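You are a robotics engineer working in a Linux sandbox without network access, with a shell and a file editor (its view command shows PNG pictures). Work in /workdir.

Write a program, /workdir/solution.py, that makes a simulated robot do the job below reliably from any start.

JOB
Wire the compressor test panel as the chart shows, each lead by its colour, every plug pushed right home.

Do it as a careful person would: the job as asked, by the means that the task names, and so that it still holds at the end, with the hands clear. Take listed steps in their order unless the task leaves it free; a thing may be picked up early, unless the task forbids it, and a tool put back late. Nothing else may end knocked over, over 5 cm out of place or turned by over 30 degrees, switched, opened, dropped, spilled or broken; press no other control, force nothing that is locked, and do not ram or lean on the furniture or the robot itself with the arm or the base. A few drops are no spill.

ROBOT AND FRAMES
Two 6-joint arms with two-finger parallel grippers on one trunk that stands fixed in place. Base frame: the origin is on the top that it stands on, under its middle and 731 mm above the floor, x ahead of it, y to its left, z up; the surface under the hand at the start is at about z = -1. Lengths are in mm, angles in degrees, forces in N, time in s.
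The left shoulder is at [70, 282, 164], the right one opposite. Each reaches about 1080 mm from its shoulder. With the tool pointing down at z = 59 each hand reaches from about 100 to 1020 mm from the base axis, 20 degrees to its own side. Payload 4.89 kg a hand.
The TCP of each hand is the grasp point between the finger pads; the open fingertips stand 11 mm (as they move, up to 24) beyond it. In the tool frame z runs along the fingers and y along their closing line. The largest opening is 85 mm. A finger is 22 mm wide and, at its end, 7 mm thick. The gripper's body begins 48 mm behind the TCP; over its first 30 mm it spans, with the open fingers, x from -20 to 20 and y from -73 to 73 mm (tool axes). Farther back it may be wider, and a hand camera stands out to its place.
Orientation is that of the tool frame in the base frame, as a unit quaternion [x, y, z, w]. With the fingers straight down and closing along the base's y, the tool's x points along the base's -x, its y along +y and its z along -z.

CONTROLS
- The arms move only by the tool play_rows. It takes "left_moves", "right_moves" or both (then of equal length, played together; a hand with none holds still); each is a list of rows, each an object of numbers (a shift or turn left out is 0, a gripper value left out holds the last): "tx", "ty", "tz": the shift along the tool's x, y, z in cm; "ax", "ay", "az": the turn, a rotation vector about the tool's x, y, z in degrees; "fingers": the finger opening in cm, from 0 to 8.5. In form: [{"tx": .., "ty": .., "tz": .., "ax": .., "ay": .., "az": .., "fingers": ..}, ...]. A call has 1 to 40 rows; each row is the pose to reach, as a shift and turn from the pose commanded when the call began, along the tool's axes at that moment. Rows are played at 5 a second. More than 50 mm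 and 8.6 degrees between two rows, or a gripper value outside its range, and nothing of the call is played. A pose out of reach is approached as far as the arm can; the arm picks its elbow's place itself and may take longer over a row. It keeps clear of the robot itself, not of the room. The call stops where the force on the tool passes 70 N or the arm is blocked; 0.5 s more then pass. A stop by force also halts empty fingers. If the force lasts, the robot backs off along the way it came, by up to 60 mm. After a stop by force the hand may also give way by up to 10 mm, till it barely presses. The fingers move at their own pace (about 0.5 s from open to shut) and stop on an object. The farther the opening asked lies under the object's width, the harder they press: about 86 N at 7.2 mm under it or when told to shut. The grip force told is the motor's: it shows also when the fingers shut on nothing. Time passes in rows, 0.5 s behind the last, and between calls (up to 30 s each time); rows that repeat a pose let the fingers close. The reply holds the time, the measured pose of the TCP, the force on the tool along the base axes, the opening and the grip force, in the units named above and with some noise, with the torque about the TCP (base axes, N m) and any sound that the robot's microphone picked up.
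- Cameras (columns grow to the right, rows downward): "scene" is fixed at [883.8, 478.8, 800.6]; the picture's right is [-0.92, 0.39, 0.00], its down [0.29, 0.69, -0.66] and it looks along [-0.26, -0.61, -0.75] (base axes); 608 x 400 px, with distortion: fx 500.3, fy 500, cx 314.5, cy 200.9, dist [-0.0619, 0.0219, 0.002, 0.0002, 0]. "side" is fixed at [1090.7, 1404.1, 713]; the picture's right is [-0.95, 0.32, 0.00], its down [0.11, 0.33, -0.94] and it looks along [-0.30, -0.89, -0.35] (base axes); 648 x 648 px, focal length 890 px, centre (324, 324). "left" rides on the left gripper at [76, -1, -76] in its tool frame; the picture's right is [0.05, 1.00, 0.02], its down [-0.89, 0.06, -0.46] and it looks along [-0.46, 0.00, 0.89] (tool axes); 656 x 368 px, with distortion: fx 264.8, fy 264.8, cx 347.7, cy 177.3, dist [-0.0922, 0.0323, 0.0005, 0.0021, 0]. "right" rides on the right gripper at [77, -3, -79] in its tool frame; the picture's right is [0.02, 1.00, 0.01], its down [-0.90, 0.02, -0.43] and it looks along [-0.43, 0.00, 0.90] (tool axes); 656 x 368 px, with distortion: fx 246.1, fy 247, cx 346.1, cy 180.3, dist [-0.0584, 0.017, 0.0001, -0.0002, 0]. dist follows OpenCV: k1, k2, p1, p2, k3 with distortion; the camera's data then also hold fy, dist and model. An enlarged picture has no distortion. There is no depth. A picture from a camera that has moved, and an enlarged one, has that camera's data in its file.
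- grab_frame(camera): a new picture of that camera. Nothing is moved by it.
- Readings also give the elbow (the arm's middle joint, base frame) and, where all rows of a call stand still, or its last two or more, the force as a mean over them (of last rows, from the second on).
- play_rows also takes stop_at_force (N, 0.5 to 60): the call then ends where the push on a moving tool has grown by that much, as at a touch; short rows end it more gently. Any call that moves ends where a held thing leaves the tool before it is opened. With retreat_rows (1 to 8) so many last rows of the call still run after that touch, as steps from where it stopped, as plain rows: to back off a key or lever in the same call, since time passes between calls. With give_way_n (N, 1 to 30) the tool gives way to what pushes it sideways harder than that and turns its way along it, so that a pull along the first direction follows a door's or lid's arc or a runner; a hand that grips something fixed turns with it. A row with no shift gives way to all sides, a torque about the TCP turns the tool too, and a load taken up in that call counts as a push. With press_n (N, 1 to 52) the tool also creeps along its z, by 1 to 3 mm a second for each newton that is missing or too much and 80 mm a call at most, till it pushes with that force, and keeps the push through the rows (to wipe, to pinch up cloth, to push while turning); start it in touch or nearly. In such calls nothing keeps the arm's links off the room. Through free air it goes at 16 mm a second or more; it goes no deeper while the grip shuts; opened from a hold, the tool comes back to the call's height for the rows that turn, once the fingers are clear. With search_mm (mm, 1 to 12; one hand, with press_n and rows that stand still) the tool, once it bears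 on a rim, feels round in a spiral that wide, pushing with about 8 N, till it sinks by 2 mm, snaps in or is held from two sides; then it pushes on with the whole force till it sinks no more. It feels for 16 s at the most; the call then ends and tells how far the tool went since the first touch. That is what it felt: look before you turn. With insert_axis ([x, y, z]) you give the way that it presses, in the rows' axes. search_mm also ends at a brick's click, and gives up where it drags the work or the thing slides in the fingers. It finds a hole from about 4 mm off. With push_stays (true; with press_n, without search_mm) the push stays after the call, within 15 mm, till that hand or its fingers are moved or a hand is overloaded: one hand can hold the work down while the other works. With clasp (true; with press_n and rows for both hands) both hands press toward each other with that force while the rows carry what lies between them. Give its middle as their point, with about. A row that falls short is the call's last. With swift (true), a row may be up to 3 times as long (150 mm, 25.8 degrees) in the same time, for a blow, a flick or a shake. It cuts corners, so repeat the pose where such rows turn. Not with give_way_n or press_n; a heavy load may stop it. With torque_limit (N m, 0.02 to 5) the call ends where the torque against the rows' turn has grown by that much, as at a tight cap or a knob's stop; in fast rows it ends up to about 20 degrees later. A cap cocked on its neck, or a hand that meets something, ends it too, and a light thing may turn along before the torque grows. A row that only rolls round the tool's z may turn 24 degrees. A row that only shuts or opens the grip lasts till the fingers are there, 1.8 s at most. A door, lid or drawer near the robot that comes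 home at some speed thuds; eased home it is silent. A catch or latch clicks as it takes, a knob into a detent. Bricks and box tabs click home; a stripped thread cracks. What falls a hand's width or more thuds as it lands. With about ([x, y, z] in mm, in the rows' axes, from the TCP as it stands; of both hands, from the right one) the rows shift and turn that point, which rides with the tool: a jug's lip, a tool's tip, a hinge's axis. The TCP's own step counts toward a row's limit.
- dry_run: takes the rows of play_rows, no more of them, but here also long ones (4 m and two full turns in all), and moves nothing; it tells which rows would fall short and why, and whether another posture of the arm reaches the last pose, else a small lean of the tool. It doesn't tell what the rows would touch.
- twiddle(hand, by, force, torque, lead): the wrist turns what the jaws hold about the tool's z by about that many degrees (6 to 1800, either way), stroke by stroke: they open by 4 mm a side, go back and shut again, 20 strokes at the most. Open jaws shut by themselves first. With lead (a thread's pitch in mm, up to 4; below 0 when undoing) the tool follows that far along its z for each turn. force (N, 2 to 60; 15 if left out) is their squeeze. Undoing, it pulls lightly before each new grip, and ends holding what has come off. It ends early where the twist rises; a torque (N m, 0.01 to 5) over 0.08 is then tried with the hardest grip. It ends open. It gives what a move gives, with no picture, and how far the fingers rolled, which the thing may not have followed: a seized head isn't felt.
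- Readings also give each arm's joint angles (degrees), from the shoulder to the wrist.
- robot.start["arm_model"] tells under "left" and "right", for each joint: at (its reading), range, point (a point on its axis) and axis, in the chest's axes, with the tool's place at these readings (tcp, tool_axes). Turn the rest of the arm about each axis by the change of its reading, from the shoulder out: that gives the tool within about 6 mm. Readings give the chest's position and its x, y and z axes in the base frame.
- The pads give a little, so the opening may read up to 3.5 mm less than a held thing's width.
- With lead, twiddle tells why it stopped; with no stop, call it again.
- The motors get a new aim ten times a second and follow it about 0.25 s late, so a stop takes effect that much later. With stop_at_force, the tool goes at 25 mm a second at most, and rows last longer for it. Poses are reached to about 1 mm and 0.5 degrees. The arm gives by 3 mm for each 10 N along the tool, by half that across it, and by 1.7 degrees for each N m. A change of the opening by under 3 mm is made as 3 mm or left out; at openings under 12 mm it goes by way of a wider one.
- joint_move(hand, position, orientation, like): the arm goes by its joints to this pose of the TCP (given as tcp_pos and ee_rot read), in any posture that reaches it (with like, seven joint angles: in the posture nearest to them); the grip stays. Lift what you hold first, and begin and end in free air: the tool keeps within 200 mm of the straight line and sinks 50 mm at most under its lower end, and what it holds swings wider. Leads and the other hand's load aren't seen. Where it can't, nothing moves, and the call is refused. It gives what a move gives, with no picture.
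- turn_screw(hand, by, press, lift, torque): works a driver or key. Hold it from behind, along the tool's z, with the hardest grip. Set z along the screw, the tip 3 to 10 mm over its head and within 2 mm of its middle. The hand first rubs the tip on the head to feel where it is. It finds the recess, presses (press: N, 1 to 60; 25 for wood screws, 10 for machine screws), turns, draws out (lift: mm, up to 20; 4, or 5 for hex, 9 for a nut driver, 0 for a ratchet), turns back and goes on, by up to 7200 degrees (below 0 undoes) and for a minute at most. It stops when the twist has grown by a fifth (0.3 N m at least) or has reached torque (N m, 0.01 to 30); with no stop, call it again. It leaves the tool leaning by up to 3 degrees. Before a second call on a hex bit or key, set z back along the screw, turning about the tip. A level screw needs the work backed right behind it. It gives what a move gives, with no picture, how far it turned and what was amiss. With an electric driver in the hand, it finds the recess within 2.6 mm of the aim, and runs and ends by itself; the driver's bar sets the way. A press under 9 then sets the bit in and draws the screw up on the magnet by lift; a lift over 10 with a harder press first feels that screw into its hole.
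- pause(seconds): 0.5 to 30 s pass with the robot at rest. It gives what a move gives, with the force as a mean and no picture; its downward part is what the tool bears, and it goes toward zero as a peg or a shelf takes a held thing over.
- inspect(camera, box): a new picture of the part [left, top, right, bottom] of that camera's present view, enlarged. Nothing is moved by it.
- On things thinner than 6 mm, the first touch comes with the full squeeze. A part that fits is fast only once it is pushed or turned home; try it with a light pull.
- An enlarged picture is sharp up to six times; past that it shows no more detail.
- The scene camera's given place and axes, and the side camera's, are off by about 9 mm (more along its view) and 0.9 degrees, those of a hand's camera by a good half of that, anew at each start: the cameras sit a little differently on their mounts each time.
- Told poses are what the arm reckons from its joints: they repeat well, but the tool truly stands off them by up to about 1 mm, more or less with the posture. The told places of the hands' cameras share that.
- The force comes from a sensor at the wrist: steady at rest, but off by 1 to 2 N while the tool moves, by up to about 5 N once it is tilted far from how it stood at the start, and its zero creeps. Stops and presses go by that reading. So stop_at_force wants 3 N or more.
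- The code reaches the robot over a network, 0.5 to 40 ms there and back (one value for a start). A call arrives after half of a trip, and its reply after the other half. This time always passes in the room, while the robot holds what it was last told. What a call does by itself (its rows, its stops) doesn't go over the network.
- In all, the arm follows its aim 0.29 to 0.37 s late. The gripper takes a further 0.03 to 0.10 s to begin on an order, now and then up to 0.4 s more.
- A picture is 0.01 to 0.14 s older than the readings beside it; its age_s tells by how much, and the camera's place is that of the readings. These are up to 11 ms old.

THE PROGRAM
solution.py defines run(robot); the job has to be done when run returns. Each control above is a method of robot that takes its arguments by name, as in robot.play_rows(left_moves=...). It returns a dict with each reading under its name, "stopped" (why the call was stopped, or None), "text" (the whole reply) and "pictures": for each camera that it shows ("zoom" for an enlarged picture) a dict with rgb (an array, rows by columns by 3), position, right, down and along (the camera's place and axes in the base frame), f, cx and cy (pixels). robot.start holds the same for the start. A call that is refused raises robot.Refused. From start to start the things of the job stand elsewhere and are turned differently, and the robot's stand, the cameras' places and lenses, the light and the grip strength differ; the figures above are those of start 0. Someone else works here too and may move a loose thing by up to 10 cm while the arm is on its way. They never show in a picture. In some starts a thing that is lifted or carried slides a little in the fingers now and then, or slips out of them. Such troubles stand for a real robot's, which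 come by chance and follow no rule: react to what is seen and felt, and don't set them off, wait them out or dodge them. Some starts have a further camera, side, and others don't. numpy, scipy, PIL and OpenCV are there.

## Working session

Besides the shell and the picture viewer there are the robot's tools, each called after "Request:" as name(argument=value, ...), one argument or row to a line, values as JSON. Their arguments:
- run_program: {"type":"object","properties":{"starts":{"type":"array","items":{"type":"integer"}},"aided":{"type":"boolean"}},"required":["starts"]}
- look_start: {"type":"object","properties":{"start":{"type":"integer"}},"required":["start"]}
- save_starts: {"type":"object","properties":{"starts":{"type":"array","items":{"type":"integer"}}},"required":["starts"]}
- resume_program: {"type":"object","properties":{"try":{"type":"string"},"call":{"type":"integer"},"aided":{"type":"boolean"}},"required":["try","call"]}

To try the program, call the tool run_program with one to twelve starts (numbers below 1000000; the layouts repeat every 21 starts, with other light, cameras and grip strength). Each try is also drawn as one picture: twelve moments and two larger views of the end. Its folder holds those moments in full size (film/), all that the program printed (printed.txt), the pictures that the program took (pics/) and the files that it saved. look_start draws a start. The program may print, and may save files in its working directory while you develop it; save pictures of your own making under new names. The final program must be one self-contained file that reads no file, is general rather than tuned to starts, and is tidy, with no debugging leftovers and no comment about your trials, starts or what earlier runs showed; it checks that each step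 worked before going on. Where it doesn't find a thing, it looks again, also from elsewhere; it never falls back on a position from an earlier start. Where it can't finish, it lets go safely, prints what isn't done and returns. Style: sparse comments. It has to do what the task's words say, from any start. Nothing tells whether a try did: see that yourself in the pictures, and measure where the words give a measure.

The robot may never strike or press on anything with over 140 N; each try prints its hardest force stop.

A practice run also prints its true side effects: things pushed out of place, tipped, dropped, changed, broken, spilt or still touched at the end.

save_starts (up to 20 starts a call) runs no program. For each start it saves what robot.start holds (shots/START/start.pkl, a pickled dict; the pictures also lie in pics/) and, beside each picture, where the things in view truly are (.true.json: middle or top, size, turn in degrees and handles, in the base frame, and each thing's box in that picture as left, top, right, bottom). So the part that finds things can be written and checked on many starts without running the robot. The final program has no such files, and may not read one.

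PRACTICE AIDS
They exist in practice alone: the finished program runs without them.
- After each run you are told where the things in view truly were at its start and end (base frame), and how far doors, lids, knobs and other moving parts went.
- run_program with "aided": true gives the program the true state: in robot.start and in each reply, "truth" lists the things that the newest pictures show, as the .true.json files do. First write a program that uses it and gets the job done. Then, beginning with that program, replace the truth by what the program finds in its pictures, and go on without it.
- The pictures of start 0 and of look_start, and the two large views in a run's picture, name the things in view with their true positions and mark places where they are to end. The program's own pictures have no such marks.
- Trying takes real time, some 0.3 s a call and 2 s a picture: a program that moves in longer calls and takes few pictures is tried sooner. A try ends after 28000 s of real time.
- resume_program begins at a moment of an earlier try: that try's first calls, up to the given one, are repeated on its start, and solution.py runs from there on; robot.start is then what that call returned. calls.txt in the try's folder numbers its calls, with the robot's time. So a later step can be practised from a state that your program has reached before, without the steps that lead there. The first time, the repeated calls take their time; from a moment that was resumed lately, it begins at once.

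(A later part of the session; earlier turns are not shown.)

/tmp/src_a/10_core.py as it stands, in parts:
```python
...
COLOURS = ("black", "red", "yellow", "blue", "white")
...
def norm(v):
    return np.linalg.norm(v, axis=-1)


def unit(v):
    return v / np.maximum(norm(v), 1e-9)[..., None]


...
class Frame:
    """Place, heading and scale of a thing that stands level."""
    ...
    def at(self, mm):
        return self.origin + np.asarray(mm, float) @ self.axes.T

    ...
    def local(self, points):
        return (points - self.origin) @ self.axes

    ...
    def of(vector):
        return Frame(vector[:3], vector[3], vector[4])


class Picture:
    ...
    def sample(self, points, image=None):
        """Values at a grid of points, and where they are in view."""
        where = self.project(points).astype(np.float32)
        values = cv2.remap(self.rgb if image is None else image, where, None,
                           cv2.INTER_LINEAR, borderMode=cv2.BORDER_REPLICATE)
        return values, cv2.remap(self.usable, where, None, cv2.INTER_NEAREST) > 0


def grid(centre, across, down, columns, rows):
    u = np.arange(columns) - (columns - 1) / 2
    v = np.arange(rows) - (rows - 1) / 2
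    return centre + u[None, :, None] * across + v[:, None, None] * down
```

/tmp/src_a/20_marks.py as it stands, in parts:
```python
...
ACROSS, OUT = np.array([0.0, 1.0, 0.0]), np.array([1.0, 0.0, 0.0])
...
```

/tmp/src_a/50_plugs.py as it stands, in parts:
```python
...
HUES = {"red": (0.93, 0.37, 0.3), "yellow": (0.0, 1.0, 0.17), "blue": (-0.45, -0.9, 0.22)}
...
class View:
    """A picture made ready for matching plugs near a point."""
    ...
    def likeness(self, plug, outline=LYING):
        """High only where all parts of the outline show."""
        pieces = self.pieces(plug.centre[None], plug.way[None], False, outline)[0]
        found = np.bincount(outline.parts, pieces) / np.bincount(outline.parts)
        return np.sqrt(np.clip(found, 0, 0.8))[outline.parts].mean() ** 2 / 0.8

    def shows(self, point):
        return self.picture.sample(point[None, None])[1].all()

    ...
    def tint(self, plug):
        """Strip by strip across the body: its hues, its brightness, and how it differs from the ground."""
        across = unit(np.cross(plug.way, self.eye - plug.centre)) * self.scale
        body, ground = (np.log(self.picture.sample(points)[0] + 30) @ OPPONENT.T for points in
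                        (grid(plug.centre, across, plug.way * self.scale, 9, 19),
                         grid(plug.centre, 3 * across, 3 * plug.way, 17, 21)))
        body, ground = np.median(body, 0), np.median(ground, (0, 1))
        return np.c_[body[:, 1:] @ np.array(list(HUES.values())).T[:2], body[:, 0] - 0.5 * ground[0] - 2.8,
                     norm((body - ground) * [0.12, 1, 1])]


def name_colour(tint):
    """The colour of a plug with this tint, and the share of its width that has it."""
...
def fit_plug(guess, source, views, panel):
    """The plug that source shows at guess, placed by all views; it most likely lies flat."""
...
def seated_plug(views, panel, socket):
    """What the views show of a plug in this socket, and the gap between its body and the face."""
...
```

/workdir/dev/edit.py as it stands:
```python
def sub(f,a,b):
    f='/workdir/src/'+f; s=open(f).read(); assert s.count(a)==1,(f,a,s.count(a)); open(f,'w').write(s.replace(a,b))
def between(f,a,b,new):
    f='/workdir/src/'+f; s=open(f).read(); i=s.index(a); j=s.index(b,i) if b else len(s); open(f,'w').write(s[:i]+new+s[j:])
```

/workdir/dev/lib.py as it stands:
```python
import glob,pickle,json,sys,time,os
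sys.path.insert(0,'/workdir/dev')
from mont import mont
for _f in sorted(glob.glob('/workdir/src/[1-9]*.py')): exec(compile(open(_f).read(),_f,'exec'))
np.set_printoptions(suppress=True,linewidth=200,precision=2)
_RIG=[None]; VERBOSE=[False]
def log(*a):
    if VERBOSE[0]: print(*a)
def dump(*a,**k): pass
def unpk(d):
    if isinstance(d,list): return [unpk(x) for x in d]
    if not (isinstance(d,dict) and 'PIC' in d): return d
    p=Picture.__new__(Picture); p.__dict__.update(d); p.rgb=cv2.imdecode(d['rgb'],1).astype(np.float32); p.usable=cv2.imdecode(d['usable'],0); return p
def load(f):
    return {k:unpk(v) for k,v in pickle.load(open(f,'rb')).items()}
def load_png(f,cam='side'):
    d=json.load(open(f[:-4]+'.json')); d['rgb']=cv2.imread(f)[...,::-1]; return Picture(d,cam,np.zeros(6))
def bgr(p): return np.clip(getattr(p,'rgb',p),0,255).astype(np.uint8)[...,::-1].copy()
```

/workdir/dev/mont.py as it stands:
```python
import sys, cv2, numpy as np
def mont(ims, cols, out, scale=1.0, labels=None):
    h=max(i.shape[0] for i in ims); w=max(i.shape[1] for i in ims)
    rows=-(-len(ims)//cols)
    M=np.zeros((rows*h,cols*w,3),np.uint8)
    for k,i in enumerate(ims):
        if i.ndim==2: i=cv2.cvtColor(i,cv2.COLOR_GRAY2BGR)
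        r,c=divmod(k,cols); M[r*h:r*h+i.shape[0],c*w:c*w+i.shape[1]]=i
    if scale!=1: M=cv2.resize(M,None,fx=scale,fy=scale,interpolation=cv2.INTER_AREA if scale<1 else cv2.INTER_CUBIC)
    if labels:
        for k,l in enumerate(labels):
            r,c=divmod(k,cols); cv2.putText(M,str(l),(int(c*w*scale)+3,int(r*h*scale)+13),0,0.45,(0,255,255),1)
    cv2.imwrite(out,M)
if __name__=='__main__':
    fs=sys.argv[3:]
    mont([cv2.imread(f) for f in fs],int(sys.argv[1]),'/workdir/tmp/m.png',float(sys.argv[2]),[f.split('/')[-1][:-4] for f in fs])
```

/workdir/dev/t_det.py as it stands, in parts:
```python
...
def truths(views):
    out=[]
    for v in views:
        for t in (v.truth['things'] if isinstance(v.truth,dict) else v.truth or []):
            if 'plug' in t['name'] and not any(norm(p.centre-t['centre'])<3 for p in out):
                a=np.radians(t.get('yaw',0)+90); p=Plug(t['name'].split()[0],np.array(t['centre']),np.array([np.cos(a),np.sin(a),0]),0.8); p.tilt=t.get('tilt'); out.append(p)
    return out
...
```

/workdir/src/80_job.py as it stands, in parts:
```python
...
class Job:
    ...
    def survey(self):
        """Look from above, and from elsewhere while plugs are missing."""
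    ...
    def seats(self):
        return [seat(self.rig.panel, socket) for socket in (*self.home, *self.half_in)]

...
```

```bash
cd /workdir && cat lg.sh; grep -h -E "back |push|heard|local|panel|FAIL|::" runs/024_start1/log.txt | cut -c1-170 | head -90
```

```text
#!/bin/bash
grep -v ':: stops so far: [0-9]*, the hardest at [0-9]* N$' $1/log.txt | sed -e 's/stops so far: [0-9]*, the hardest at [0-9]* N//' -e 's/ hand): the force on the tool changed by as much.*/) touch/' -e 's/(the readings are.*//' -e 's/np.float64//g' -e 's/array//g' -e 's/  */ /g' | cut -d' ' -f1,3- | cut -c1-${2:-170}
70.1 125   :: stopped in row 5 (left hand): the force on the tool changed by as much as was asked; the commanded pose now lies on the row's line, as far along as the tool
113.7 197   :: stopped in row 5 (left hand): the force on the tool changed by as much as was asked; the commanded pose now lies on the row's line, as far along as the too
155.7 268   back [ 0.71 -0.2  -0.35] [ 0.42 -0.57  0.7 ] [-51 -18 -10]
158.6 275   push 0 2.97 [3.89 0.2  0.32] [ 8.11 -1.88 -0.6 ] [-0.14  0.43  0.3 ]
159.8 278   :: heard: snap
159.8 278   push 5.47 -0.91 [-0.39  0.06  0.32] [11.52 -0.79 -1.3 ] [-9.95  1.76 -1.  ]
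165.9 286 panel 33 [-0.77 -0.21  0.04 -0.2   0.  ]
189.5 322   back [ 0.39 -0.28  0.12] [0.03 0.2  0.3 ] [-51 -18 -10]
192.5 329   push 0 4.29 [5.08 0.16 0.48] [10.83  1.38 -2.4 ] [0.23 0.17 0.9 ]
193.5 332   push 4.79 1.32 [ 2.2  -0.21  0.48] [17.23  0.2  -2.9 ] [-8.13 -2.2  -0.5 ]
194.7 335   :: heard: snap
194.7 335   push 10.48 -2.99 [-2.21  0.06  0.38] [22.38 -0.49 -3.7 ] [-18.03  -0.18   0.9 ]
200.6 344 panel 33 [-1.24 -0.75  0.26 -0.29 -0.  ]
236.3 404   back [ 0.63 -0.46  0.15] [ 0.74 -1.12  0.5 ] [-51 -18 -10]
239.2 411   push 0 4.0 [4.95 0.28 0.05] [ 8.97  1.2  -3.7 ] [-0.94 -0.87 -0.4 ]
240.5 414   push 5.26 1.1 [ 1.55 -0.13  0.25] [17.26  0.48 -3.  ] [-11.32   0.66   0.7 ]
241.7 417   :: heard: snap
241.7 417   push 10.94 -2.72 [-2.27  0.03  0.05] [22.61  1.81 -4.  ] [-21.5    1.56   2.2 ]
247.6 426 panel 33 [-1.03 -0.58 -0.01 -0.28 -0.  ]
270.5 462   back [ 0.61 -0.39  0.46] [ 0.37 -0.96 -0.3 ] [-51 -18 -10]
273.4 471   push 0 4.08 [ 4.54  0.34 -0.25] [ 7.52  0.34 -0.3 ] [-2.32 -2.09 -0.8 ]
274.6 474   push 5.62 1.6 [ 1.48  0.07 -0.15] [17.38 -0.66 -4.2 ] [-11.41   0.72   1.1 ]
275.8 477   :: heard: snap
275.8 477   push 11.27 -2.84 [-2.96  0.1  -0.05] [20.41 -0.69 -3.8 ] [-20.86  -0.36   1.6 ]
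282.1 487 panel 33 [-0.99 -0.57 -0.4  -0.29 -0.  ]
317.6 553   back [ 0.84 -0.28  0.06] [ 0.36 -1.06  0.5 ] [-52 -18 -10]
320.5 561   push 0 4.76 [ 4.64 -0.09  0.27] [ 8.48 -1.47  0.2 ] [ 0.53 -1.28  0.5 ]
321.7 565   push 5.38 2.23 [ 1.72 -0.09  0.47] [19.21  0.99 -1.9 ] [-10.78   0.88   1.9 ]
322.9 568   :: heard: snap
322.9 568   push 10.58 -2.34 [-2.94 -0.16  0.37] [18.57  0.68 -3.1 ] [-19.84   2.53   3.  ]
329.0 579 panel 33 [-1.46 -0.66  0.04 -0.43  0.  ]
351.8 613   back [ 0.38 -0.12 -0.32] [-0.28 -0.57  0.6 ] [-52 -19  -2]
354.7 621   push 0 4.16 [ 5.1  -0.06  0.42] [ 8.3  -0.57  1.6 ] [-0.21 -0.07  0.8 ]
355.9 624   push 5.43 -0.21 [1.48 0.01 0.62] [12.88 -0.97  1.8 ] [-10.65  -2.04   1.7 ]
357.2 626   :: heard: snap
357.2 626   push 11.43 -2.95 [-1.36 -0.13  0.82] [26.21 -0.08 -0.3 ] [-22.52  -1.81   3.2 ]
398.6 693   back [-0.92 -0.92 -0.74] [-0.43 -0.95  2.4 ] [67 19  2]
401.5 700   push 0 3.46 [4.8  0.24 0.52] [ 8.02 -3.47 -1.4 ] [-0.45 -0.34  2.1 ]
402.8 704   push 5.5 -1.99 [0.98 0.34 0.92] [12.53 -2.14 -1.7 ] [-5.9  -1.14  3.6 ]
404.0 706   :: heard: snap
404.0 706   push 11.5 -4.46 [-1.5   0.66  0.82] [23.81 -2.21 -2.4 ] [-18.46  -2.33   6.2 ]
409.7 715 panel 33 [-0.62 -0.24  0.34  0.1  -0.  ]
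446.9 773   back [-0.12  0.29  0.63] [ 0.09 -1.63  0.4 ] [-52 -19  -2]
449.9 782   push 0 3.46 [ 4.96 -0.16  0.66] [ 8.57 -3.05  0.3 ] [ 0.4  -1.57  0.  ]
451.1 786   push 5.36 -0.84 [ 0.72 -0.21  0.76] [14.31 -0.89  1.7 ] [-9.98 -2.21  2.2 ]
452.3 788   :: heard: snap
452.3 788   push 11.36 -3.36 [-1.9  -0.16  0.56] [24.45  0.29 -2.8 ] [-21.46  -1.29   4.3 ]
458.2 798 panel 40 [-0.77  0.52 -0.05  0.13 -0.  ]
492.8 854   back [0.3  0.47 0.46] [ 0.04 -1.92 -0.3 ] [-22 -38 -13]
495.8 863   push 0 3.75 [4.48 0.25 0.22] [8.38 2.3  0.  ] [ 0.21 -1.44  0.7 ]
497.0 868   push 5.4 1.17 [2.03 0.08 0.52] [14.81  2.04 -1.7 ] [-8.63 -2.67  2.1 ]
498.2 872   :: heard: snap
498.2 872   push 11.4 -3.37 [-2.42 -0.03  0.42] [22.04  3.29 -3.3 ] [-19.48  -0.8    4.1 ]
503.7 881 panel 40 [-0.95 -0.25 -0.01  0.24 -0.  ]
524.6 917   back [ 0.35 -0.05  0.31] [0.56 0.43 0.4 ] [-22 -16 -26]
527.5 925   push 0 4.6 [ 5.22  0.05 -0.3 ] [9.62 0.18 0.4 ] [-2.16 -1.01  0.4 ]
528.7 929   push 5.1 1.67 [ 2.29  0.06 -0.1 ] [15.86  0.82 -1.4 ] [-11.41  -0.03  -0.1 ]
530.0 932   :: heard: snap
530.0 932   push 11.1 -2.02 [-1.2  -0.37  0.5 ] [25.45  2.92 -2.4 ] [-19.64  -1.11   1.1 ]
```

View /workdir/runs/024_start5/film.png

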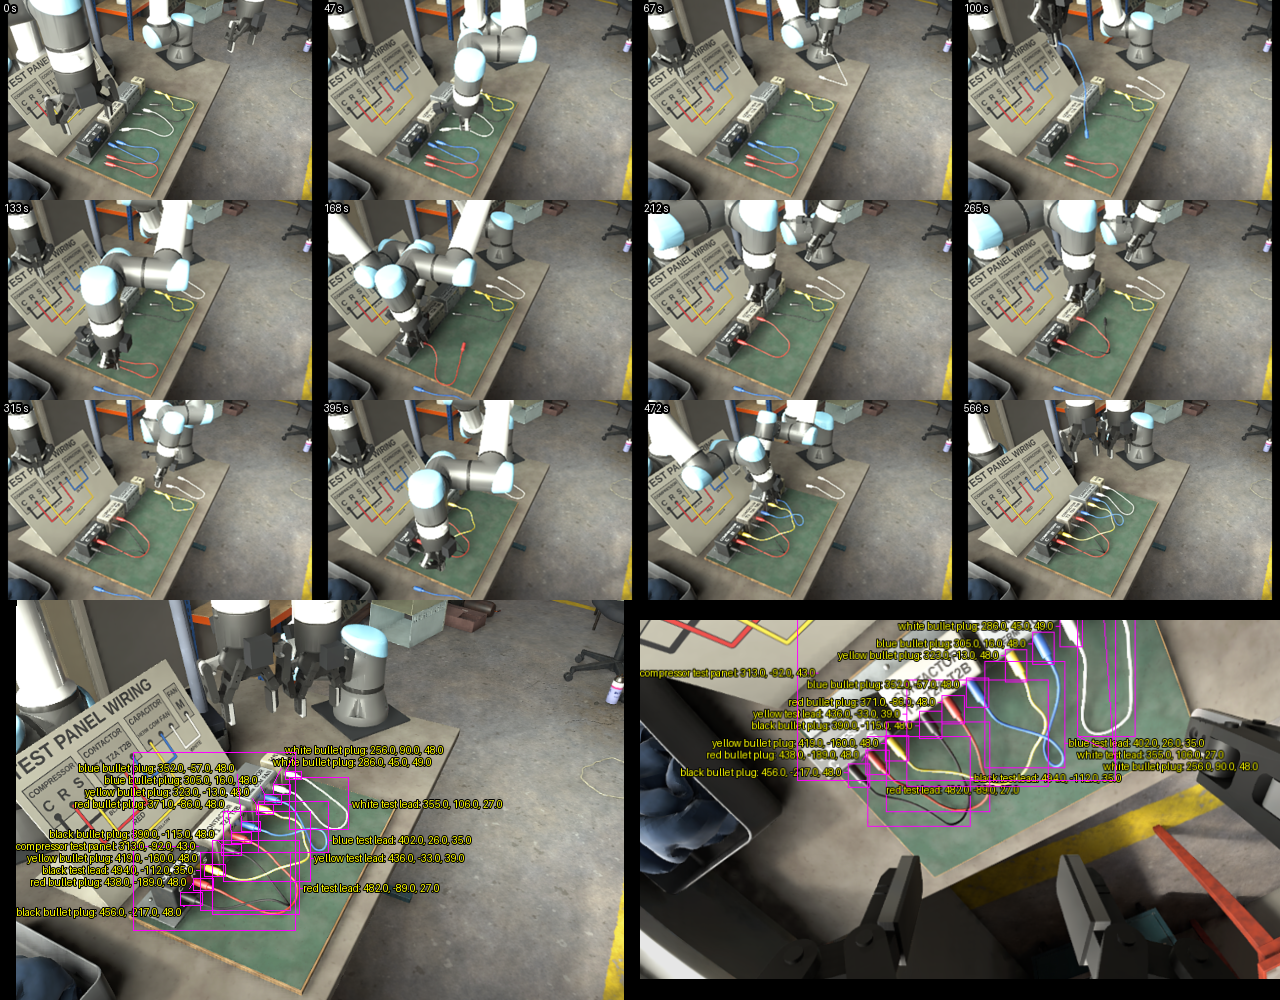

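```bash
cd /workdir; cp -r src tmp/src_back1; for s in 5 15; do ./lg.sh runs/024_start$s 130 | grep -E "back |push 0|local|panel|FAIL|seat|cannot|way|attempts|landed|withdrawn" ; done | head -120
```

```text
0.0 way 0 7 [232.38 500. -5.68 500. 35.48]
152.7 way 1 24 [142.97 500. 28.9 500. 14.71]
159.7 back [-0.18 -0.23 0.77] [ 0.23 -1.47 -3.4 ] [ 63 -33 -22]
162.7 push 0 4.7 [5.64 0.12 0.43] [ 9.98 0.59 -0.2 ] [-0.02 -0.94 -2.8 ]
169.7 way 2 15 [174.19 500. 32.77 500. 37.59]
173.8 panel 41 [-0.7 -0.55 0.03 -0.26 -0. ]
173.8 seat R red 0.61 -1.12
200.1 back [ 0.31 0.81 -0.34] [-0.68 -1.59 -0.2 ] [-26 -20 -23]
203.1 push 0 3.73 [ 5. -0.06 0.3 ] [ 8.78 1.18 -0.6 ] [-0.62 -1.86 0. ]
211.7 seat R red 0.63 -1.02
211.7 seat T2A red 0.6 -1.12
240.8 way 4 39 [140.21 500. 22. 500. 14.62]
250.5 back [-0.75 -0.57 -0.01] [ 0.04 -0.86 -2.7 ] [ 63 -33 -21]
253.5 push 0 5.16 [ 5.8 0.16 -0.52] [ 9.64 -1.88 -1. ] [ 0.42 -0.63 -2.7 ]
259.2 way 4 24 [178.6 500. 32.83 500. 41.46]
265.2 panel 41 [-0.44 -0.53 0.09 -0.18 -0. ]
265.2 seat T2A red 0.62 -1.0
289.5 back [-0.97 -0.32 -0.37] [-0.51 1.05 2.1 ] [92 16 10]
292.5 push 0 3.47 [4.89 0.18 0.37] [ 8.85 -0.5 -0.6 ] [-0.37 1.08 2.8 ]
301.4 seat C black 0.57 -1.34
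301.4 seat T1 black 0.59 -1.27
331.4 way 2 28 [163.68 500. 28.78 500. 20.06]
338.6 back [-0.88 -0.51 0.08] [ 0.07 -1. -3.2 ] [ 62 -41 -27]
341.6 push 0 5.15 [ 6.04 -0.05 0.5 ] [7.8 1.73 0.5 ] [ 0.01 -1.08 -3.6 ]
347.3 way 1 12 [196.09 500. 33.07 500. 21.29]
367.0 way 1 25 [ 32.96 500. 46.42 500. 25.74]
373.6 back [ 0.06 0.01 -0.34] [-0.12 -1.47 0.3 ] [-27 -16 -10]
376.6 push 0 3.88 [ 5.17 -0.3 -0.28] [10.25 0.77 1.7 ] [-0.73 -0.95 0.1 ]
423.9 back [ 0.09 -0.22 -0.14] [-0.85 0.9 2.3 ] [92 16 10]
426.9 push 0 4.12 [5.23 0.2 0.42] [10.48 0.02 -0.3 ] [-0.85 1.26 2.2 ]
436.3 seat T1 black 0.62 -1.14
436.3 seat T2B blue 0.54 -1.34
454.4 way 2 38 [ 32.6 500. 76.73 500. 26.01]
464.0 back [-0.59 -0.42 0.93] [-0.65 -1.37 0. ] [-27 -25 -16]
467.1 push 0 4.76 [ 5.89 0.13 -0.08] [ 9.52 1.47 -0.1 ] [-1.16 -1.99 0.7 ]
476.5 panel 36 [-0.63 -0.32 0. 0.25 -0. ]
476.5 seat C red 0.45 -0.99
476.5 seat T1 red 0.51 -0.84
506.2 way 2 27 [ 27.06 500. 91.52 500. 20.14]
513.2 back [ 0.33 2.07 -2.02] [-1.17 -2.34 0.1 ] [ 3 -24 -35]
516.2 push 0 4.78 [ 4.75 -0.3 0.71] [ 8.35 -0.55 -0.1 ] [-3.88 -3.2 0.2 ]
524.6 seat C black 0.59 -1.12
540.2 way 1 18 [ 40.27 500. 86.67 500. 24.59]
545.2 back [ 0.1 -0.08 0.23] [-0.53 -1.92 -0.6 ] [ 3 -12 -36]
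548.2 push 0 4.63 [ 4.96 -0.15 0.58] [ 9.51 0.49 -0.9 ] [-2.6 -3.08 -0.8 ]
556.6 seat C red 0.47 -0.84
565.6 withdrawn [([263.03]), ([90.14])]
151.7 back [ 0.86 -0.36 0.3 ] [-2.39 -0.25 1. ] [-68 -41 -9]
151.7 local 4 [ 1.36 1.31 0. -0.13 0. ]
154.7 push 0 3.94 [ 3.86 -0.04 0.73] [ 5.08 -0.86 0.2 ] [-1.31 1.32 0.9 ]
158.8 way 1 15 [ 57.61 500. 25.86 500. 20.49]
190.2 back [ 0.35 0.2 -0.23] [ 0.44 -0.24 0.4 ] [51 8 -9]
190.2 local 4 [ 1.15 1.09 0. -0.24 0. ]
190.2 cannot 0.27 [ 5.53 -0. 19.52] 91.41 34.35
195.0 back [ 0.4 0.33 -0.43] [ 0.35 -0.35 0.7 ] [51 8 -9]
195.0 local 4 [ 0.93 0.8 0. -0.23 0. ]
198.0 push 0 3.24 [4.28 0.77 0.66] [ 4.89 1.12 -0.7 ] [ 0.33 -0.15 0.4 ]
233.1 way 3 32 [ 9.61 500. 13.74 500. 7.22]
241.4 back [ 0.42 0.45 -1.04] [0.8 0.72 0. ] [ 51 -51 -8]
241.4 local 3 [ 0.92 1.79 0. -0.01 0. ]
244.3 push 0 3.21 [ 4.36 -0.24 0.68] [ 6.8 0.49 -1.3 ] [-0.72 0.8 0.2 ]
248.7 way 1 16 [ 28.06 500. 24.81 500. 16.44]
252.9 seat C red 0.35 -0.61
275.6 back [ 0.27 0.78 -0.98] [ 0.2 -0.68 0.7 ] [ 21 7 -17]
275.6 local 3 [ 0.79 1.44 0. -0.11 0. ]
278.5 push 0 4.55 [4.56 0.49 0.58] [ 9.21 -0.77 -2.3 ] [-2.76 -1.82 2. ]
285.3 seat C black 0.48 -1.42
312.5 way 1 20 [ 30.76 500. 10.58 500. 18.03]
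318.2 back [ 0.51 0.18 -0.63] [-0.13 0.18 -0.6 ] [-38 -32 -11]
318.2 local 5 [ 1.12 0.79 0.01 -0.03 0. ]
321.1 push 0 4.16 [4.11 0.19 1.09] [ 6.04 -1.23 -1.7 ] [-2.42 -0.76 0.5 ]
325.4 way 1 12 [ 39.78 500. 26.11 500. 28.61]
328.9 seat C black 0.48 -1.21
328.9 seat T1 black 0.55 -1.17
351.0 back [ 0.91 0.65 -0.58] [ 0.4 -1.36 1.2 ] [51 19 -2]
353.9 push 0 2.84 [ 4.06 0.71 -0.09] [ 7.27 0.06 -0.7 ] [ 0.24 -0.97 1.4 ]
361.1 seat C red 0.31 -0.26
397.0 back [ 0.71 0.48 -0.6 ] [ 0.51 -0.73 0.8 ] [ 51 18 -10]
397.0 local 5 [ 1. 0.85 0. -0.12 0. ]
399.9 push 0 2.91 [4.44 0.41 0.14] [ 5.17 0.55 -1.1 ] [ 0.3 -0.66 0.8 ]
407.3 seat T1 black 0.53 -1.12
430.4 back [ 1.3 0.51 -0.45] [ 0.84 -0.89 0.9 ] [51 19 -2]
433.4 push 0 3.27 [4.42 0.33 0.35] [ 7.77 -0.58 -0.9 ] [-0.51 -0.68 0.8 ]
477.5 back [ 0.76 -0.04 -0.05] [ 0.99 -1.27 0.7 ] [51 19 -2]
480.5 push 0 3.15 [4.48 0.63 0.41] [ 7. 0.52 -1.7 ] [ 1.05 -0.96 0.8 ]
487.6 seat T1 black 0.55 -1.0
511.4 back [ 0.74 0.29 -0.52] [ 0.38 -0.55 0.8 ] [ 51 18 -10]
514.4 push 0 4.77 [4.92 0.93 0.74] [10.01 -0.05 -2.3 ] [-2.98 -1.04 1.5 ]
525.0 panel 32 [-1.49 0.96 -0.28 0.49 0. ]
525.0 seat C black 0.35 -1.32
525.0 seat T1 black 0.43 -1.31
534.0 withdrawn [([182.34]), ([80.62])]
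```

```bash
cd /workdir/dev && cat t_det.py | head -40; cat show.py; ls ../runs/; du -sh ../runs; df -h /workdir | tail -1
```

```text
from lib import *
from multiprocessing import Pool
cv2.setNumThreads(1)
def truths(views):
    out=[]
    for v in views:
        for t in (v.truth['things'] if isinstance(v.truth,dict) else v.truth or []):
            if 'plug' in t['name'] and not any(norm(p.centre-t['centre'])<3 for p in out):
                a=np.radians(t.get('yaw',0)+90); p=Plug(t['name'].split()[0],np.array(t['centre']),np.array([np.cos(a),np.sin(a),0]),0.8); p.tilt=t.get('tilt'); out.append(p)
    return out
def one(f):
    d=load(f); P=Frame.of(d['panel']); t=time.time()
    vs=[View(v,P.at([80,0,-34])+ACROSS*(v.told_eye[1]-P.origin[1]),P.scale) for v in d['views']]
    T=truths(d['views']); K=[q for q in T if P.local(q.centre)[0]<25 and abs(P.local(q.centre)[2])<5]; T=[q for q in T if q not in K]
    ps=find_plugs(vs,P,K); out=[f.split('/')[-2][4:]+f.split('/')[-1][:4],'%.1fs'%(time.time()-t)]; good=[]; fp=[]
    for p in ps:
        q=min(T+K,key=lambda q:norm(q.centre-p.centre)); e=p.at(0.7)-q.centre
        if norm(e)<5 and q.colour==p.colour and abs(unit(p.way[:2])@q.way[:2])>0.97: good.append((round(float(p.score),2),p.colour))
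        else: fp.append('%s%.2f@%d,%d,%d(e%d)'%(p.colour[:3],p.score,*P.local(p.centre),norm(e)))
    return ' '.join(map(str,out+sorted(good)[:2]+['FP']+fp[:3]+['MISS']+[(q.colour,P.local(q.centre).round()) for q in T if min([99]+[norm(q.centre-p.centre) for p in ps])>5]))
if __name__=='__main__':
    fs=[f for a in sys.argv[2:] for f in sorted(glob.glob(f'/workdir/runs/{a}*survey.pkl'))][::int(sys.argv[1])]
    for r in Pool(2).imap(one,fs): print(r)
from lib import *
# show.py run cols scale name:idx ...
run,cols,scale=sys.argv[1],int(sys.argv[2]),float(sys.argv[3])
ims=[];lab=[]
for a in sys.argv[4:]:
    n,_,i=a.partition(':')
    for f in sorted(glob.glob(f'/workdir/runs/{run}/d*{n}*.pkl')):
        d=load(f)
        for k,v in enumerate(d['views']):
            if i=='' or str(k) in i.split(','):
                im=bgr(v); im=cv2.resize(im,(656,int(im.shape[0]*656/im.shape[1])),interpolation=cv2.INTER_AREA)[:400]
                ims.append(im); lab.append(os.path.basename(f)[:-4]+' '+v.camera)
print(len(ims), v.size)
mont(ims,cols,'/workdir/tmp/m.png',scale,lab)
002_start0
003_start0
004_start0
005_start0
007_start12
008_start12
009_start12
010_start12
010_start13
010_start14
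010_start15
010_start18
010_start8
011_start0
012_start0
012_start13
012_start3
013_start0
013_start13
013_start3
014_start0
014_start12
014_start15
015_start0
015_start3
015_start7
016_start1
016_start17
016_start4
017_start10
017_start11
017_start16
017_start18
017_start19
017_start2
017_start5
017_start6
017_start9
018_start12
018_start15
018_start4
019_start12
019_start17
020_start12
021_start0
021_start12
021_start18
022_start0
022_start2
022_start3
023_start0
023_start2
023_start3
024_start1
024_start15
024_start5
2.8G	../runs
/dev/vda        252G  4.4G   77G   6% /
```

```bash
cd /workdir/dev && cat > t_seat.py <<'EOF'
from lib import *
from multiprocessing import Pool
cv2.setNumThreads(1)
W=['black','red','yellow','black','red','blue','yellow','blue','white','white']
def one(f):
    d=load(f); P=Frame.of(d['panel']); out=[]
    if 'mids' not in d: d['mids']=[P.at([80,0,-34])+ACROSS*(v.told_eye[1]-P.origin[1]) for v in d['views']]
    vs=[View(v,m,P.scale) for v,m in zip(d['views'],d['mids'])]
    for k in d.get('home',()):
        p,g=seated_plug(vs,P,k)
        us=[v for v in vs if v.shows(p.centre)]
        L=np.array([v.likeness(p) for v in us])
        crops=[]
        for v in us:
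            across=unit(np.cross(p.way,v.eye-p.centre))
            crops.append(v.picture.sample(grid(p.centre,across*.4,p.way*.4,120,140))[0])
        out.append((f.split('/')[-2]+'/'+f.split('/')[-1][:4],k,p.colour,p.score,g,L,[v.tint(p) for v in us],crops))
    return out
if __name__=='__main__':
    fs=[f for a in sys.argv[1:] for f in sorted(glob.glob(f'/workdir/runs/{a}*survey.pkl'))]
    R=[x for r in Pool(2).imap(one,fs) for x in r]
    pickle.dump(R,open('/workdir/tmp/seats.pkl','wb'))
    for c in COLOURS:
        s=[r for r in R if W[r[1]]==c]; print(c,len(s),Counter(r[2] for r in s),np.percentile([r[3] for r in s],[0,5,50]),np.percentile([r[5].max() for r in s],[0,5,50]),np.percentile([r[4] for r in s],[0,50,100]))
    bad=sorted(R,key=lambda r:r[3])[:16]
    mont([bgr(r[7][r[5].argmax()]) for r in bad],8,'/workdir/tmp/m.png',1.3,['%s %s %.2f'%(r[0][9:],r[2][:3],r[3]) for r in bad])
EOF
python t_seat.py '014*/' '021*/' '024*/'
```

```text
black 140 Counter({'black': 81, 'red': 59}) [0.32 0.41 0.47] [0.43 0.49 0.59] [-1.37 -0.67 -0.09]
red 205 Counter({'red': 205}) [0.53 0.57 0.63] [0.54 0.59 0.64] [-1.37 -0.57  1.3 ]
yellow 97 Counter({'yellow': 97}) [0.53 0.55 0.63] [0.53 0.56 0.65] [-1.22 -0.54  0.22]
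blue 153 Counter({'blue': 153}) [0.5  0.55 0.62] [0.51 0.56 0.63] [-1.41 -0.35  0.99]
white 146 Counter({'white': 146}) [0.49 0.52 0.58] [0.51 0.55 0.62] [-0.8  -0.26  1.14]
```

View /workdir/tmp/m.png

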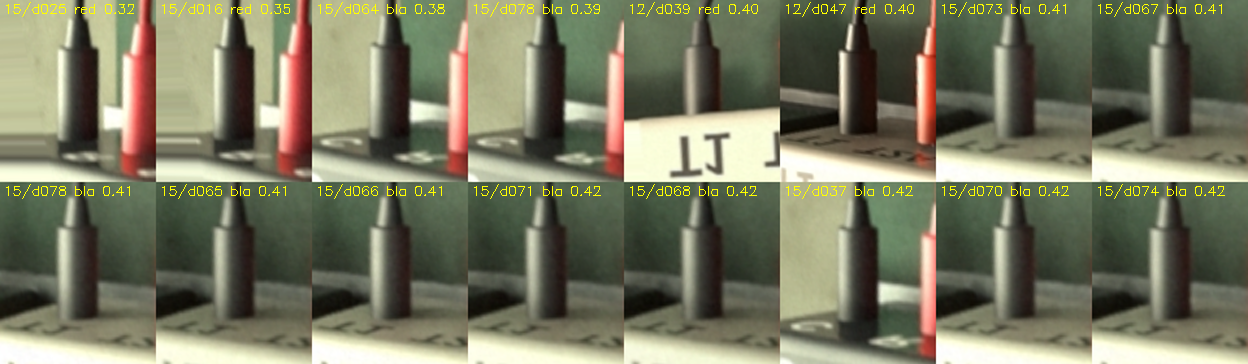

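```bash
cd /workdir/dev && cat > t_tint.py <<'EOF'
from t_det import *
def one(f):
    d=load(f); P=Frame.of(d['panel']); out=[]
    T=truths(d['views'])
    if not T: return []
    if 'plug' in d: d['mids']=[d['plug']['centre']]*2; T=[q for q in T if norm(q.centre-d['mids'][0])<45]
    if 'mids' not in d: d['mids']=[P.at([80,0,-34])+ACROSS*(v.told_eye[1]-P.origin[1]) for v in d['views']]
    vs=[View(v,m,P.scale) for v,m in zip(d['views'],d['mids'])]
    for q in T:
        us=[v for v in vs if v.shows(q.centre)]
        if not us: continue
        p=fit_plug(q,us[0],us,P)
        L=np.array([v.likeness(p) for v in us])
        if L.max()<0.42 or norm(p.centre-q.centre)>4: continue
        out.append((f.split('/')[-2]+'/'+f.split('/')[-1][:8],q.colour,P.local(q.centre),L,[v.tint(p) for v in us]))
    return out
if __name__=='__main__':
    fs=[f for a in sys.argv[1:] for f in sorted(glob.glob(f'/workdir/runs/{a}*survey.pkl'))[::2]+sorted(glob.glob(f'/workdir/runs/{a}*hover.pkl'))]
    R=[x for r in Pool(2).imap(one,fs) for x in r]
    pickle.dump(R,open('/workdir/tmp/tints.pkl','wb'))
EOF
python t_tint.py '01[2-7]*/' '021*/' '024*/' 2>&1 | tail -3; cat > t_x.py <<'EOF'
from lib import *
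R=pickle.load(open('/workdir/tmp/tints.pkl','rb'))
for c in COLOURS:
  for seated in (0,1):
    s=[r for r in R if r[1]==c and seated==(r[2][0]<25 and abs(r[2][2])<5)]
    t=np.array([np.average(r[4],0,r[3]**4) for r in s])
    nm=[name_colour(x) for x in t]
    print(c,seated,len(s),len({r[0].split('/')[0] for r in s}),dict(Counter(n[0] for n in nm)),'fill',np.percentile([n[1] for n in nm],[0,5,50]))
    for j,h in enumerate([*HUES,'bright']):
        if c in (h,'black','white') or h=='bright': print('   ',h,'2nd',np.percentile(np.sort(t[:,:,j],1)[:,-2],[0,2,50,98,100]),'med',np.percentile(np.median(t[:,:,j],1),[0,2,50,98,100]))
EOF
python t_x.py
```

```text
black 0 253 25 {'black': 246, 'blue': 1, 'yellow': 6} fill [0.48 0.74 1.  ]
    red 2nd [-0.04 -0.02  0.04  0.15  0.25] med [-0.05 -0.04  0.03  0.1   0.11]
    yellow 2nd [-0.05 -0.03  0.05  0.17  0.35] med [-0.07 -0.04  0.04  0.09  0.1 ]
    blue 2nd [-0.1  -0.09 -0.04  0.04  0.25] med [-0.11 -0.1  -0.05  0.02  0.07]
    bright 2nd [-0.69 -0.52 -0.04  0.35  0.49] med [-0.99 -0.87 -0.48 -0.2  -0.06]
black 1 55 9 {'black': 27, 'red': 28} fill [0.52 0.57 0.7 ]
    red 2nd [0.07 0.11 0.31 0.44 0.46] med [0.02 0.02 0.09 0.26 0.3 ]
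    yellow 2nd [-0.01  0.04  0.13  0.24  0.24] med [-0.03  0.02  0.08  0.12  0.12]
    blue 2nd [-0.12 -0.11 -0.05 -0.02  0.01] med [-0.24 -0.21 -0.09 -0.04  0.01]
    bright 2nd [-0.42 -0.37  0.05  0.21  0.3 ] med [-1.27 -1.25 -0.91 -0.36 -0.35]
red 0 215 25 {'red': 214, 'blue': 1} fill [0.61 1.   1.  ]
    red 2nd [0.09 0.87 1.03 1.28 1.66] med [0.01 0.42 0.81 1.17 1.35]
    bright 2nd [-0.19 -0.13  0.22  0.36  0.38] med [-0.78 -0.66 -0.28  0.06  0.14]
red 1 117 15 {'red': 117} fill [1. 1. 1.]
    red 2nd [0.73 0.77 0.97 1.17 1.19] med [0.63 0.65 0.82 0.98 1.  ]
    bright 2nd [-0.04 -0.01  0.21  0.33  0.34] med [-0.84 -0.84 -0.37 -0.07  0.03]
yellow 0 280 25 {'yellow': 280} fill [1. 1. 1.]
    yellow 2nd [0.2  0.22 0.63 0.98 1.06] med [0.01 0.01 0.2  0.72 0.83]
    bright 2nd [0.17 0.22 0.36 0.51 0.53] med [-0.08  0.06  0.28  0.43  0.49]
yellow 1 61 11 {'yellow': 61} fill [1. 1. 1.]
    yellow 2nd [0.35 0.35 0.64 0.88 0.9 ] med [0.11 0.13 0.38 0.78 0.86]
    bright 2nd [0.33 0.34 0.42 0.5  0.5 ] med [-0.28 -0.24  0.21  0.38  0.4 ]
blue 0 250 25 {'blue': 250} fill [0.89 1.   1.  ]
    blue 2nd [0.44 0.5  0.61 0.74 0.83] med [0.23 0.27 0.48 0.66 0.7 ]
    bright 2nd [-0.14 -0.05  0.24  0.41  0.43] med [-1.03 -0.58 -0.06  0.16  0.25]
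blue 1 95 13 {'blue': 95} fill [1. 1. 1.]
    blue 2nd [0.44 0.45 0.56 0.64 0.64] med [0.31 0.35 0.45 0.52 0.52]
    bright 2nd [0.15 0.16 0.3  0.39 0.41] med [-0.44 -0.41 -0.07  0.17  0.22]
white 0 211 25 {'white': 211} fill [0.66 0.79 0.98]
    red 2nd [-0.03 -0.03  0.02  0.1   0.11] med [-0.03 -0.03  0.    0.05  0.05]
    yellow 2nd [-0.03 -0.01  0.04  0.11  0.12] med [-0.03 -0.01  0.01  0.1   0.1 ]
    blue 2nd [-0.08 -0.08 -0.    0.02  0.04] med [-0.09 -0.08 -0.01  0.02  0.02]
    bright 2nd [0.11 0.23 0.38 0.48 0.57] med [0.07 0.21 0.37 0.47 0.54]
white 1 103 15 {'white': 103} fill [0.66 0.73 0.92]
    red 2nd [-0.01  0.    0.03  0.1   0.1 ] med [-0.01 -0.01  0.01  0.07  0.07]
    yellow 2nd [-0.02 -0.02  0.05  0.11  0.12] med [-0.02 -0.02  0.01  0.09  0.1 ]
    blue 2nd [-0.05 -0.05 -0.    0.01  0.02] med [-0.1  -0.1  -0.01  0.01  0.02]
    bright 2nd [0.37 0.4  0.46 0.53 0.53] med [0.22 0.31 0.43 0.51 0.52]
```

```bash
cd /workdir/dev && cat > t_x.py <<'EOF'
from lib import *
R=pickle.load(open('/workdir/tmp/tints.pkl','rb'))
T=np.array([np.average(r[4],0,r[3]**4) for r in R]); C=np.array([r[1] for r in R])
for k,b0 in ((0,0),(0.15,0),(0.2,0),(0.2,0.2),(0.3,0),(0.3,0.2)):
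    H=np.sort(T[:,:,:3]+k*np.minimum(T[:,:,3:4]-b0,0),1)[:,-2]
    print(k,b0)
    for j,h in enumerate(HUES): print('  ',h,np.sort(H[C==h,j])[:4],np.sort(H[C=='black',j])[-4:],np.sort(H[C=='white',j])[-2:])
EOF
python t_x.py
```

```text
0 0
   red [0.09 0.73 0.73 0.76] [0.43 0.43 0.44 0.46] [0.11 0.11]
   yellow [0.2  0.2  0.21 0.21] [0.23 0.24 0.24 0.35] [0.12 0.12]
   blue [0.44 0.44 0.45 0.45] [0.05 0.07 0.08 0.25] [0.03 0.04]
0.15 0
   red [0.04 0.63 0.64 0.64] [0.24 0.26 0.26 0.27] [0.09 0.11]
   yellow [0.2  0.2  0.21 0.21] [0.1  0.11 0.11 0.19] [0.11 0.11]
   blue [0.37 0.38 0.38 0.39] [0.03 0.03 0.06 0.15] [0.03 0.04]
0.2 0
   red [0.03 0.59 0.61 0.62] [0.19 0.2  0.2  0.21] [0.09 0.11]
   yellow [0.2  0.2  0.21 0.21] [0.1  0.1  0.11 0.14] [0.11 0.11]
   blue [0.35 0.35 0.35 0.37] [0.02 0.02 0.05 0.12] [0.03 0.04]
0.2 0.2
   red [0.03 0.55 0.57 0.58] [0.15 0.16 0.16 0.17] [0.09 0.1 ]
   yellow [0.19 0.2  0.2  0.2 ] [0.09 0.1  0.1  0.1 ] [0.1  0.11]
   blue [0.31 0.31 0.31 0.33] [-0.02 -0.02  0.01  0.08] [0.03 0.04]
0.3 0
   red [0.03 0.54 0.58 0.59] [0.1 0.1 0.1 0.1] [0.09 0.11]
   yellow [0.2  0.2  0.21 0.21] [0.1  0.1  0.1  0.11] [0.11 0.11]
   blue [0.27 0.31 0.32 0.35] [0.02 0.02 0.05 0.07] [0.03 0.04]
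0.3 0.2
   red [0.03 0.48 0.52 0.53] [0.08 0.08 0.08 0.09] [0.08 0.09]
   yellow [0.19 0.19 0.2  0.2 ] [0.08 0.08 0.1  0.1 ] [0.1 0.1]
   blue [0.21 0.25 0.27 0.29] [-0.02 -0.02 -0.01  0.01] [0.03 0.04]
```

```bash
cd /workdir/dev && cat > t_x.py <<'EOF'
from lib import *
R=pickle.load(open('/workdir/tmp/tints.pkl','rb'))
T=np.array([np.average(r[4],0,r[3]**4) for r in R]); C=np.array([r[1] for r in R])
H=np.sort(T[:,:,:3]+0.2*np.minimum(T[:,:,3:4],0),1)[:,-2,1]
ims=[];lab=[]
for c,sg in (('yellow',1),('white',-1)):
    seen=Counter()
    for i in np.argsort(sg*H):
        if C[i]!=c: continue
        run=R[i][0].split('/')[0].split('_')[1]; seen[run]+=1
        if seen[run]>1: continue
        if len(seen)>6: break
        d=load(glob.glob('/workdir/runs/'+R[i][0]+'*')[0]); P=Frame.of(d['panel']); cen=P.at(R[i][2])
        print(c,R[i][0],H[i].round(2),R[i][3],[np.sort(t[:,1])[-3:] for t in R[i][4]])
        vs=[v for v in d['views'] if v.sample(cen[None,None])[1].all()]
        v=vs[min(R[i][3].argmax(),len(vs)-1)]
        ims.append(bgr(v.sample(grid(cen,OUT*.4,ACROSS*.4,200,200))[0])); lab.append('%s %.2f'%(run,H[i]))
mont(ims,6,'/workdir/tmp/m.png',1,lab)
EOF
python t_x.py
```

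```text
yellow 013_start13/d006_sur 0.2 [0.87 0.85] [array([0.06, 0.3 , 0.58]), array([0.06, 0.09, 0.24])]
yellow 013_start0/d017_sur 0.2 [0.86 0.92 0.5  0.83] [array([0.09, 0.26, 0.45]), array([0.09, 0.26, 0.53]), array([0.07, 0.13, 0.15]), array([0.08, 0.13, 0.18])]
yellow 024_start5/d030_sur 0.32 [0.61 0.61 0.56 0.63 0.67] [array([0.54, 0.64, 0.65]), array([0.52, 0.63, 0.65]), array([0.56, 0.58, 0.63]), array([0.1 , 0.26, 0.47]), array([0.09, 0.26, 0.48])]
yellow 016_start4/d002_sur 0.34 [0.93 0.96] [array([0.28, 0.37, 0.52]), array([0.3 , 0.37, 0.45])]
yellow 016_start17/d002_sur 0.34 [0.89 0.87] [array([0.31, 0.56, 0.74]), array([0.05, 0.1 , 0.24])]
yellow 014_start15/d024_sur 0.4 [0.94] [array([0.23, 0.4 , 0.58])]
white 014_start12/d013_sur 0.11 [0.74 0.76 0.87 0.89] [array([0.11, 0.12, 0.13]), array([0.12, 0.13, 0.13]), array([0.08, 0.11, 0.12]), array([0.08, 0.11, 0.12])]
white 014_start15/d075_sur 0.1 [0.53 0.56 0.51 0.5 ] [array([0.11, 0.11, 0.11]), array([0.1 , 0.11, 0.12]), array([0.1 , 0.11, 0.11]), array([0.11, 0.11, 0.11])]
white 012_start0/d045_hov 0.08 [0.5] [array([0.08, 0.08, 0.08])]
white 012_start3/d012_sur 0.07 [0.84 0.85 0.92 0.91] [array([0.09, 0.11, 0.17]), array([0.09, 0.12, 0.17]), array([0.02, 0.05, 0.06]), array([0.02, 0.04, 0.06])]
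white 024_start1/d031_hov 0.06 [0.83 0.9 ] [array([0.04, 0.06, 0.06]), array([0.06, 0.06, 0.07])]
white 017_start11/d002_sur 0.05 [0.95 0.93 0.84 0.82] [array([0.06, 0.07, 0.08]), array([0.06, 0.07, 0.08]), array([0.  , 0.01, 0.04]), array([0.  , 0.01, 0.03])]
```

View /workdir/tmp/m.png

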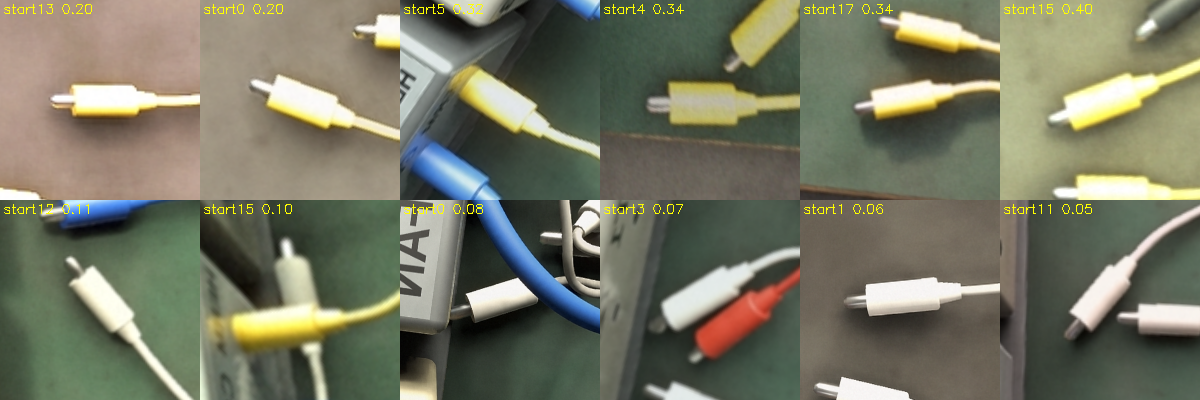

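```bash
cd /workdir/dev && cat > e1.py <<'EOF'
from edit import *
sub('50_plugs.py','grid(plug.centre, across, plug.way * self.scale, 9, 19)','grid(plug.centre, 0.9 * across, plug.way * self.scale, 11, 19)')
EOF
python e1.py; python t_tint.py '01[2-7]*/' '021*/' '024*/' 2>&1 | tail -3; cat > t_x.py <<'EOF'
from lib import *
R=pickle.load(open('/workdir/tmp/tints.pkl','rb'))
T=np.array([np.average(r[4],0,r[3]**4) for r in R]); C=np.array([r[1] for r in R])
def f(t,a,b): return np.sort(t[...,:3]+0.2*np.minimum(t[...,3:4],0),-2)[...,a:b,:].mean(-2)
for name,H in (('2nd',f(T,-2,-1)),('top2',f(T,-2,None)),('top3',f(T,-3,None)),('top1',f(T,-1,None)),
   ('pv top2',np.array([np.average(f(np.array(r[4]),-2,None),0,r[3]**4) for r in R]))):
    print(name)
    for j,h in enumerate(HUES): print('  ',h,np.sort(H[C==h,j])[:4],np.sort(H[C=='black',j])[-4:],np.sort(H[C=='white',j])[-4:])
EOF
python t_x.py
```

```text
2nd
   red [0.04 0.59 0.61 0.63] [0.2  0.21 0.22 0.22] [0.09 0.11 0.11 0.11]
   yellow [0.32 0.32 0.33 0.34] [0.1  0.1  0.11 0.13] [0.11 0.11 0.11 0.11]
   blue [0.35 0.35 0.38 0.38] [0.03 0.03 0.05 0.15] [0.02 0.03 0.04 0.04]
top2
   red [0.05 0.59 0.63 0.64] [0.21 0.22 0.22 0.24] [0.11 0.11 0.11 0.15]
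   yellow [0.33 0.38 0.4  0.41] [0.11 0.11 0.14 0.15] [0.11 0.11 0.12 0.12]
   blue [0.36 0.36 0.38 0.39] [0.03 0.03 0.06 0.15] [0.02 0.03 0.04 0.05]
top3
   red [0.05 0.59 0.62 0.63] [0.19 0.21 0.21 0.22] [0.09 0.1  0.11 0.12]
   yellow [0.3  0.32 0.33 0.33] [0.1  0.1  0.12 0.14] [0.11 0.11 0.11 0.11]
   blue [0.34 0.35 0.37 0.37] [0.02 0.03 0.05 0.14] [0.02 0.03 0.04 0.04]
top1
   red [0.07 0.59 0.64 0.65] [0.21 0.22 0.23 0.25] [0.11 0.12 0.15 0.18]
   yellow [0.35 0.4  0.42 0.44] [0.11 0.15 0.15 0.26] [0.12 0.12 0.12 0.12]
   blue [0.36 0.37 0.38 0.4 ] [0.03 0.04 0.06 0.16] [0.02 0.03 0.05 0.05]
pv top2
   red [0.14 0.72 0.74 0.79] [0.23 0.23 0.24 0.24] [0.1  0.1  0.11 0.14]
   yellow [0.39 0.4  0.41 0.42] [0.11 0.11 0.15 0.17] [0.11 0.11 0.12 0.12]
   blue [0.36 0.42 0.43 0.44] [0.03 0.03 0.06 0.2 ] [0.02 0.03 0.04 0.08]
```

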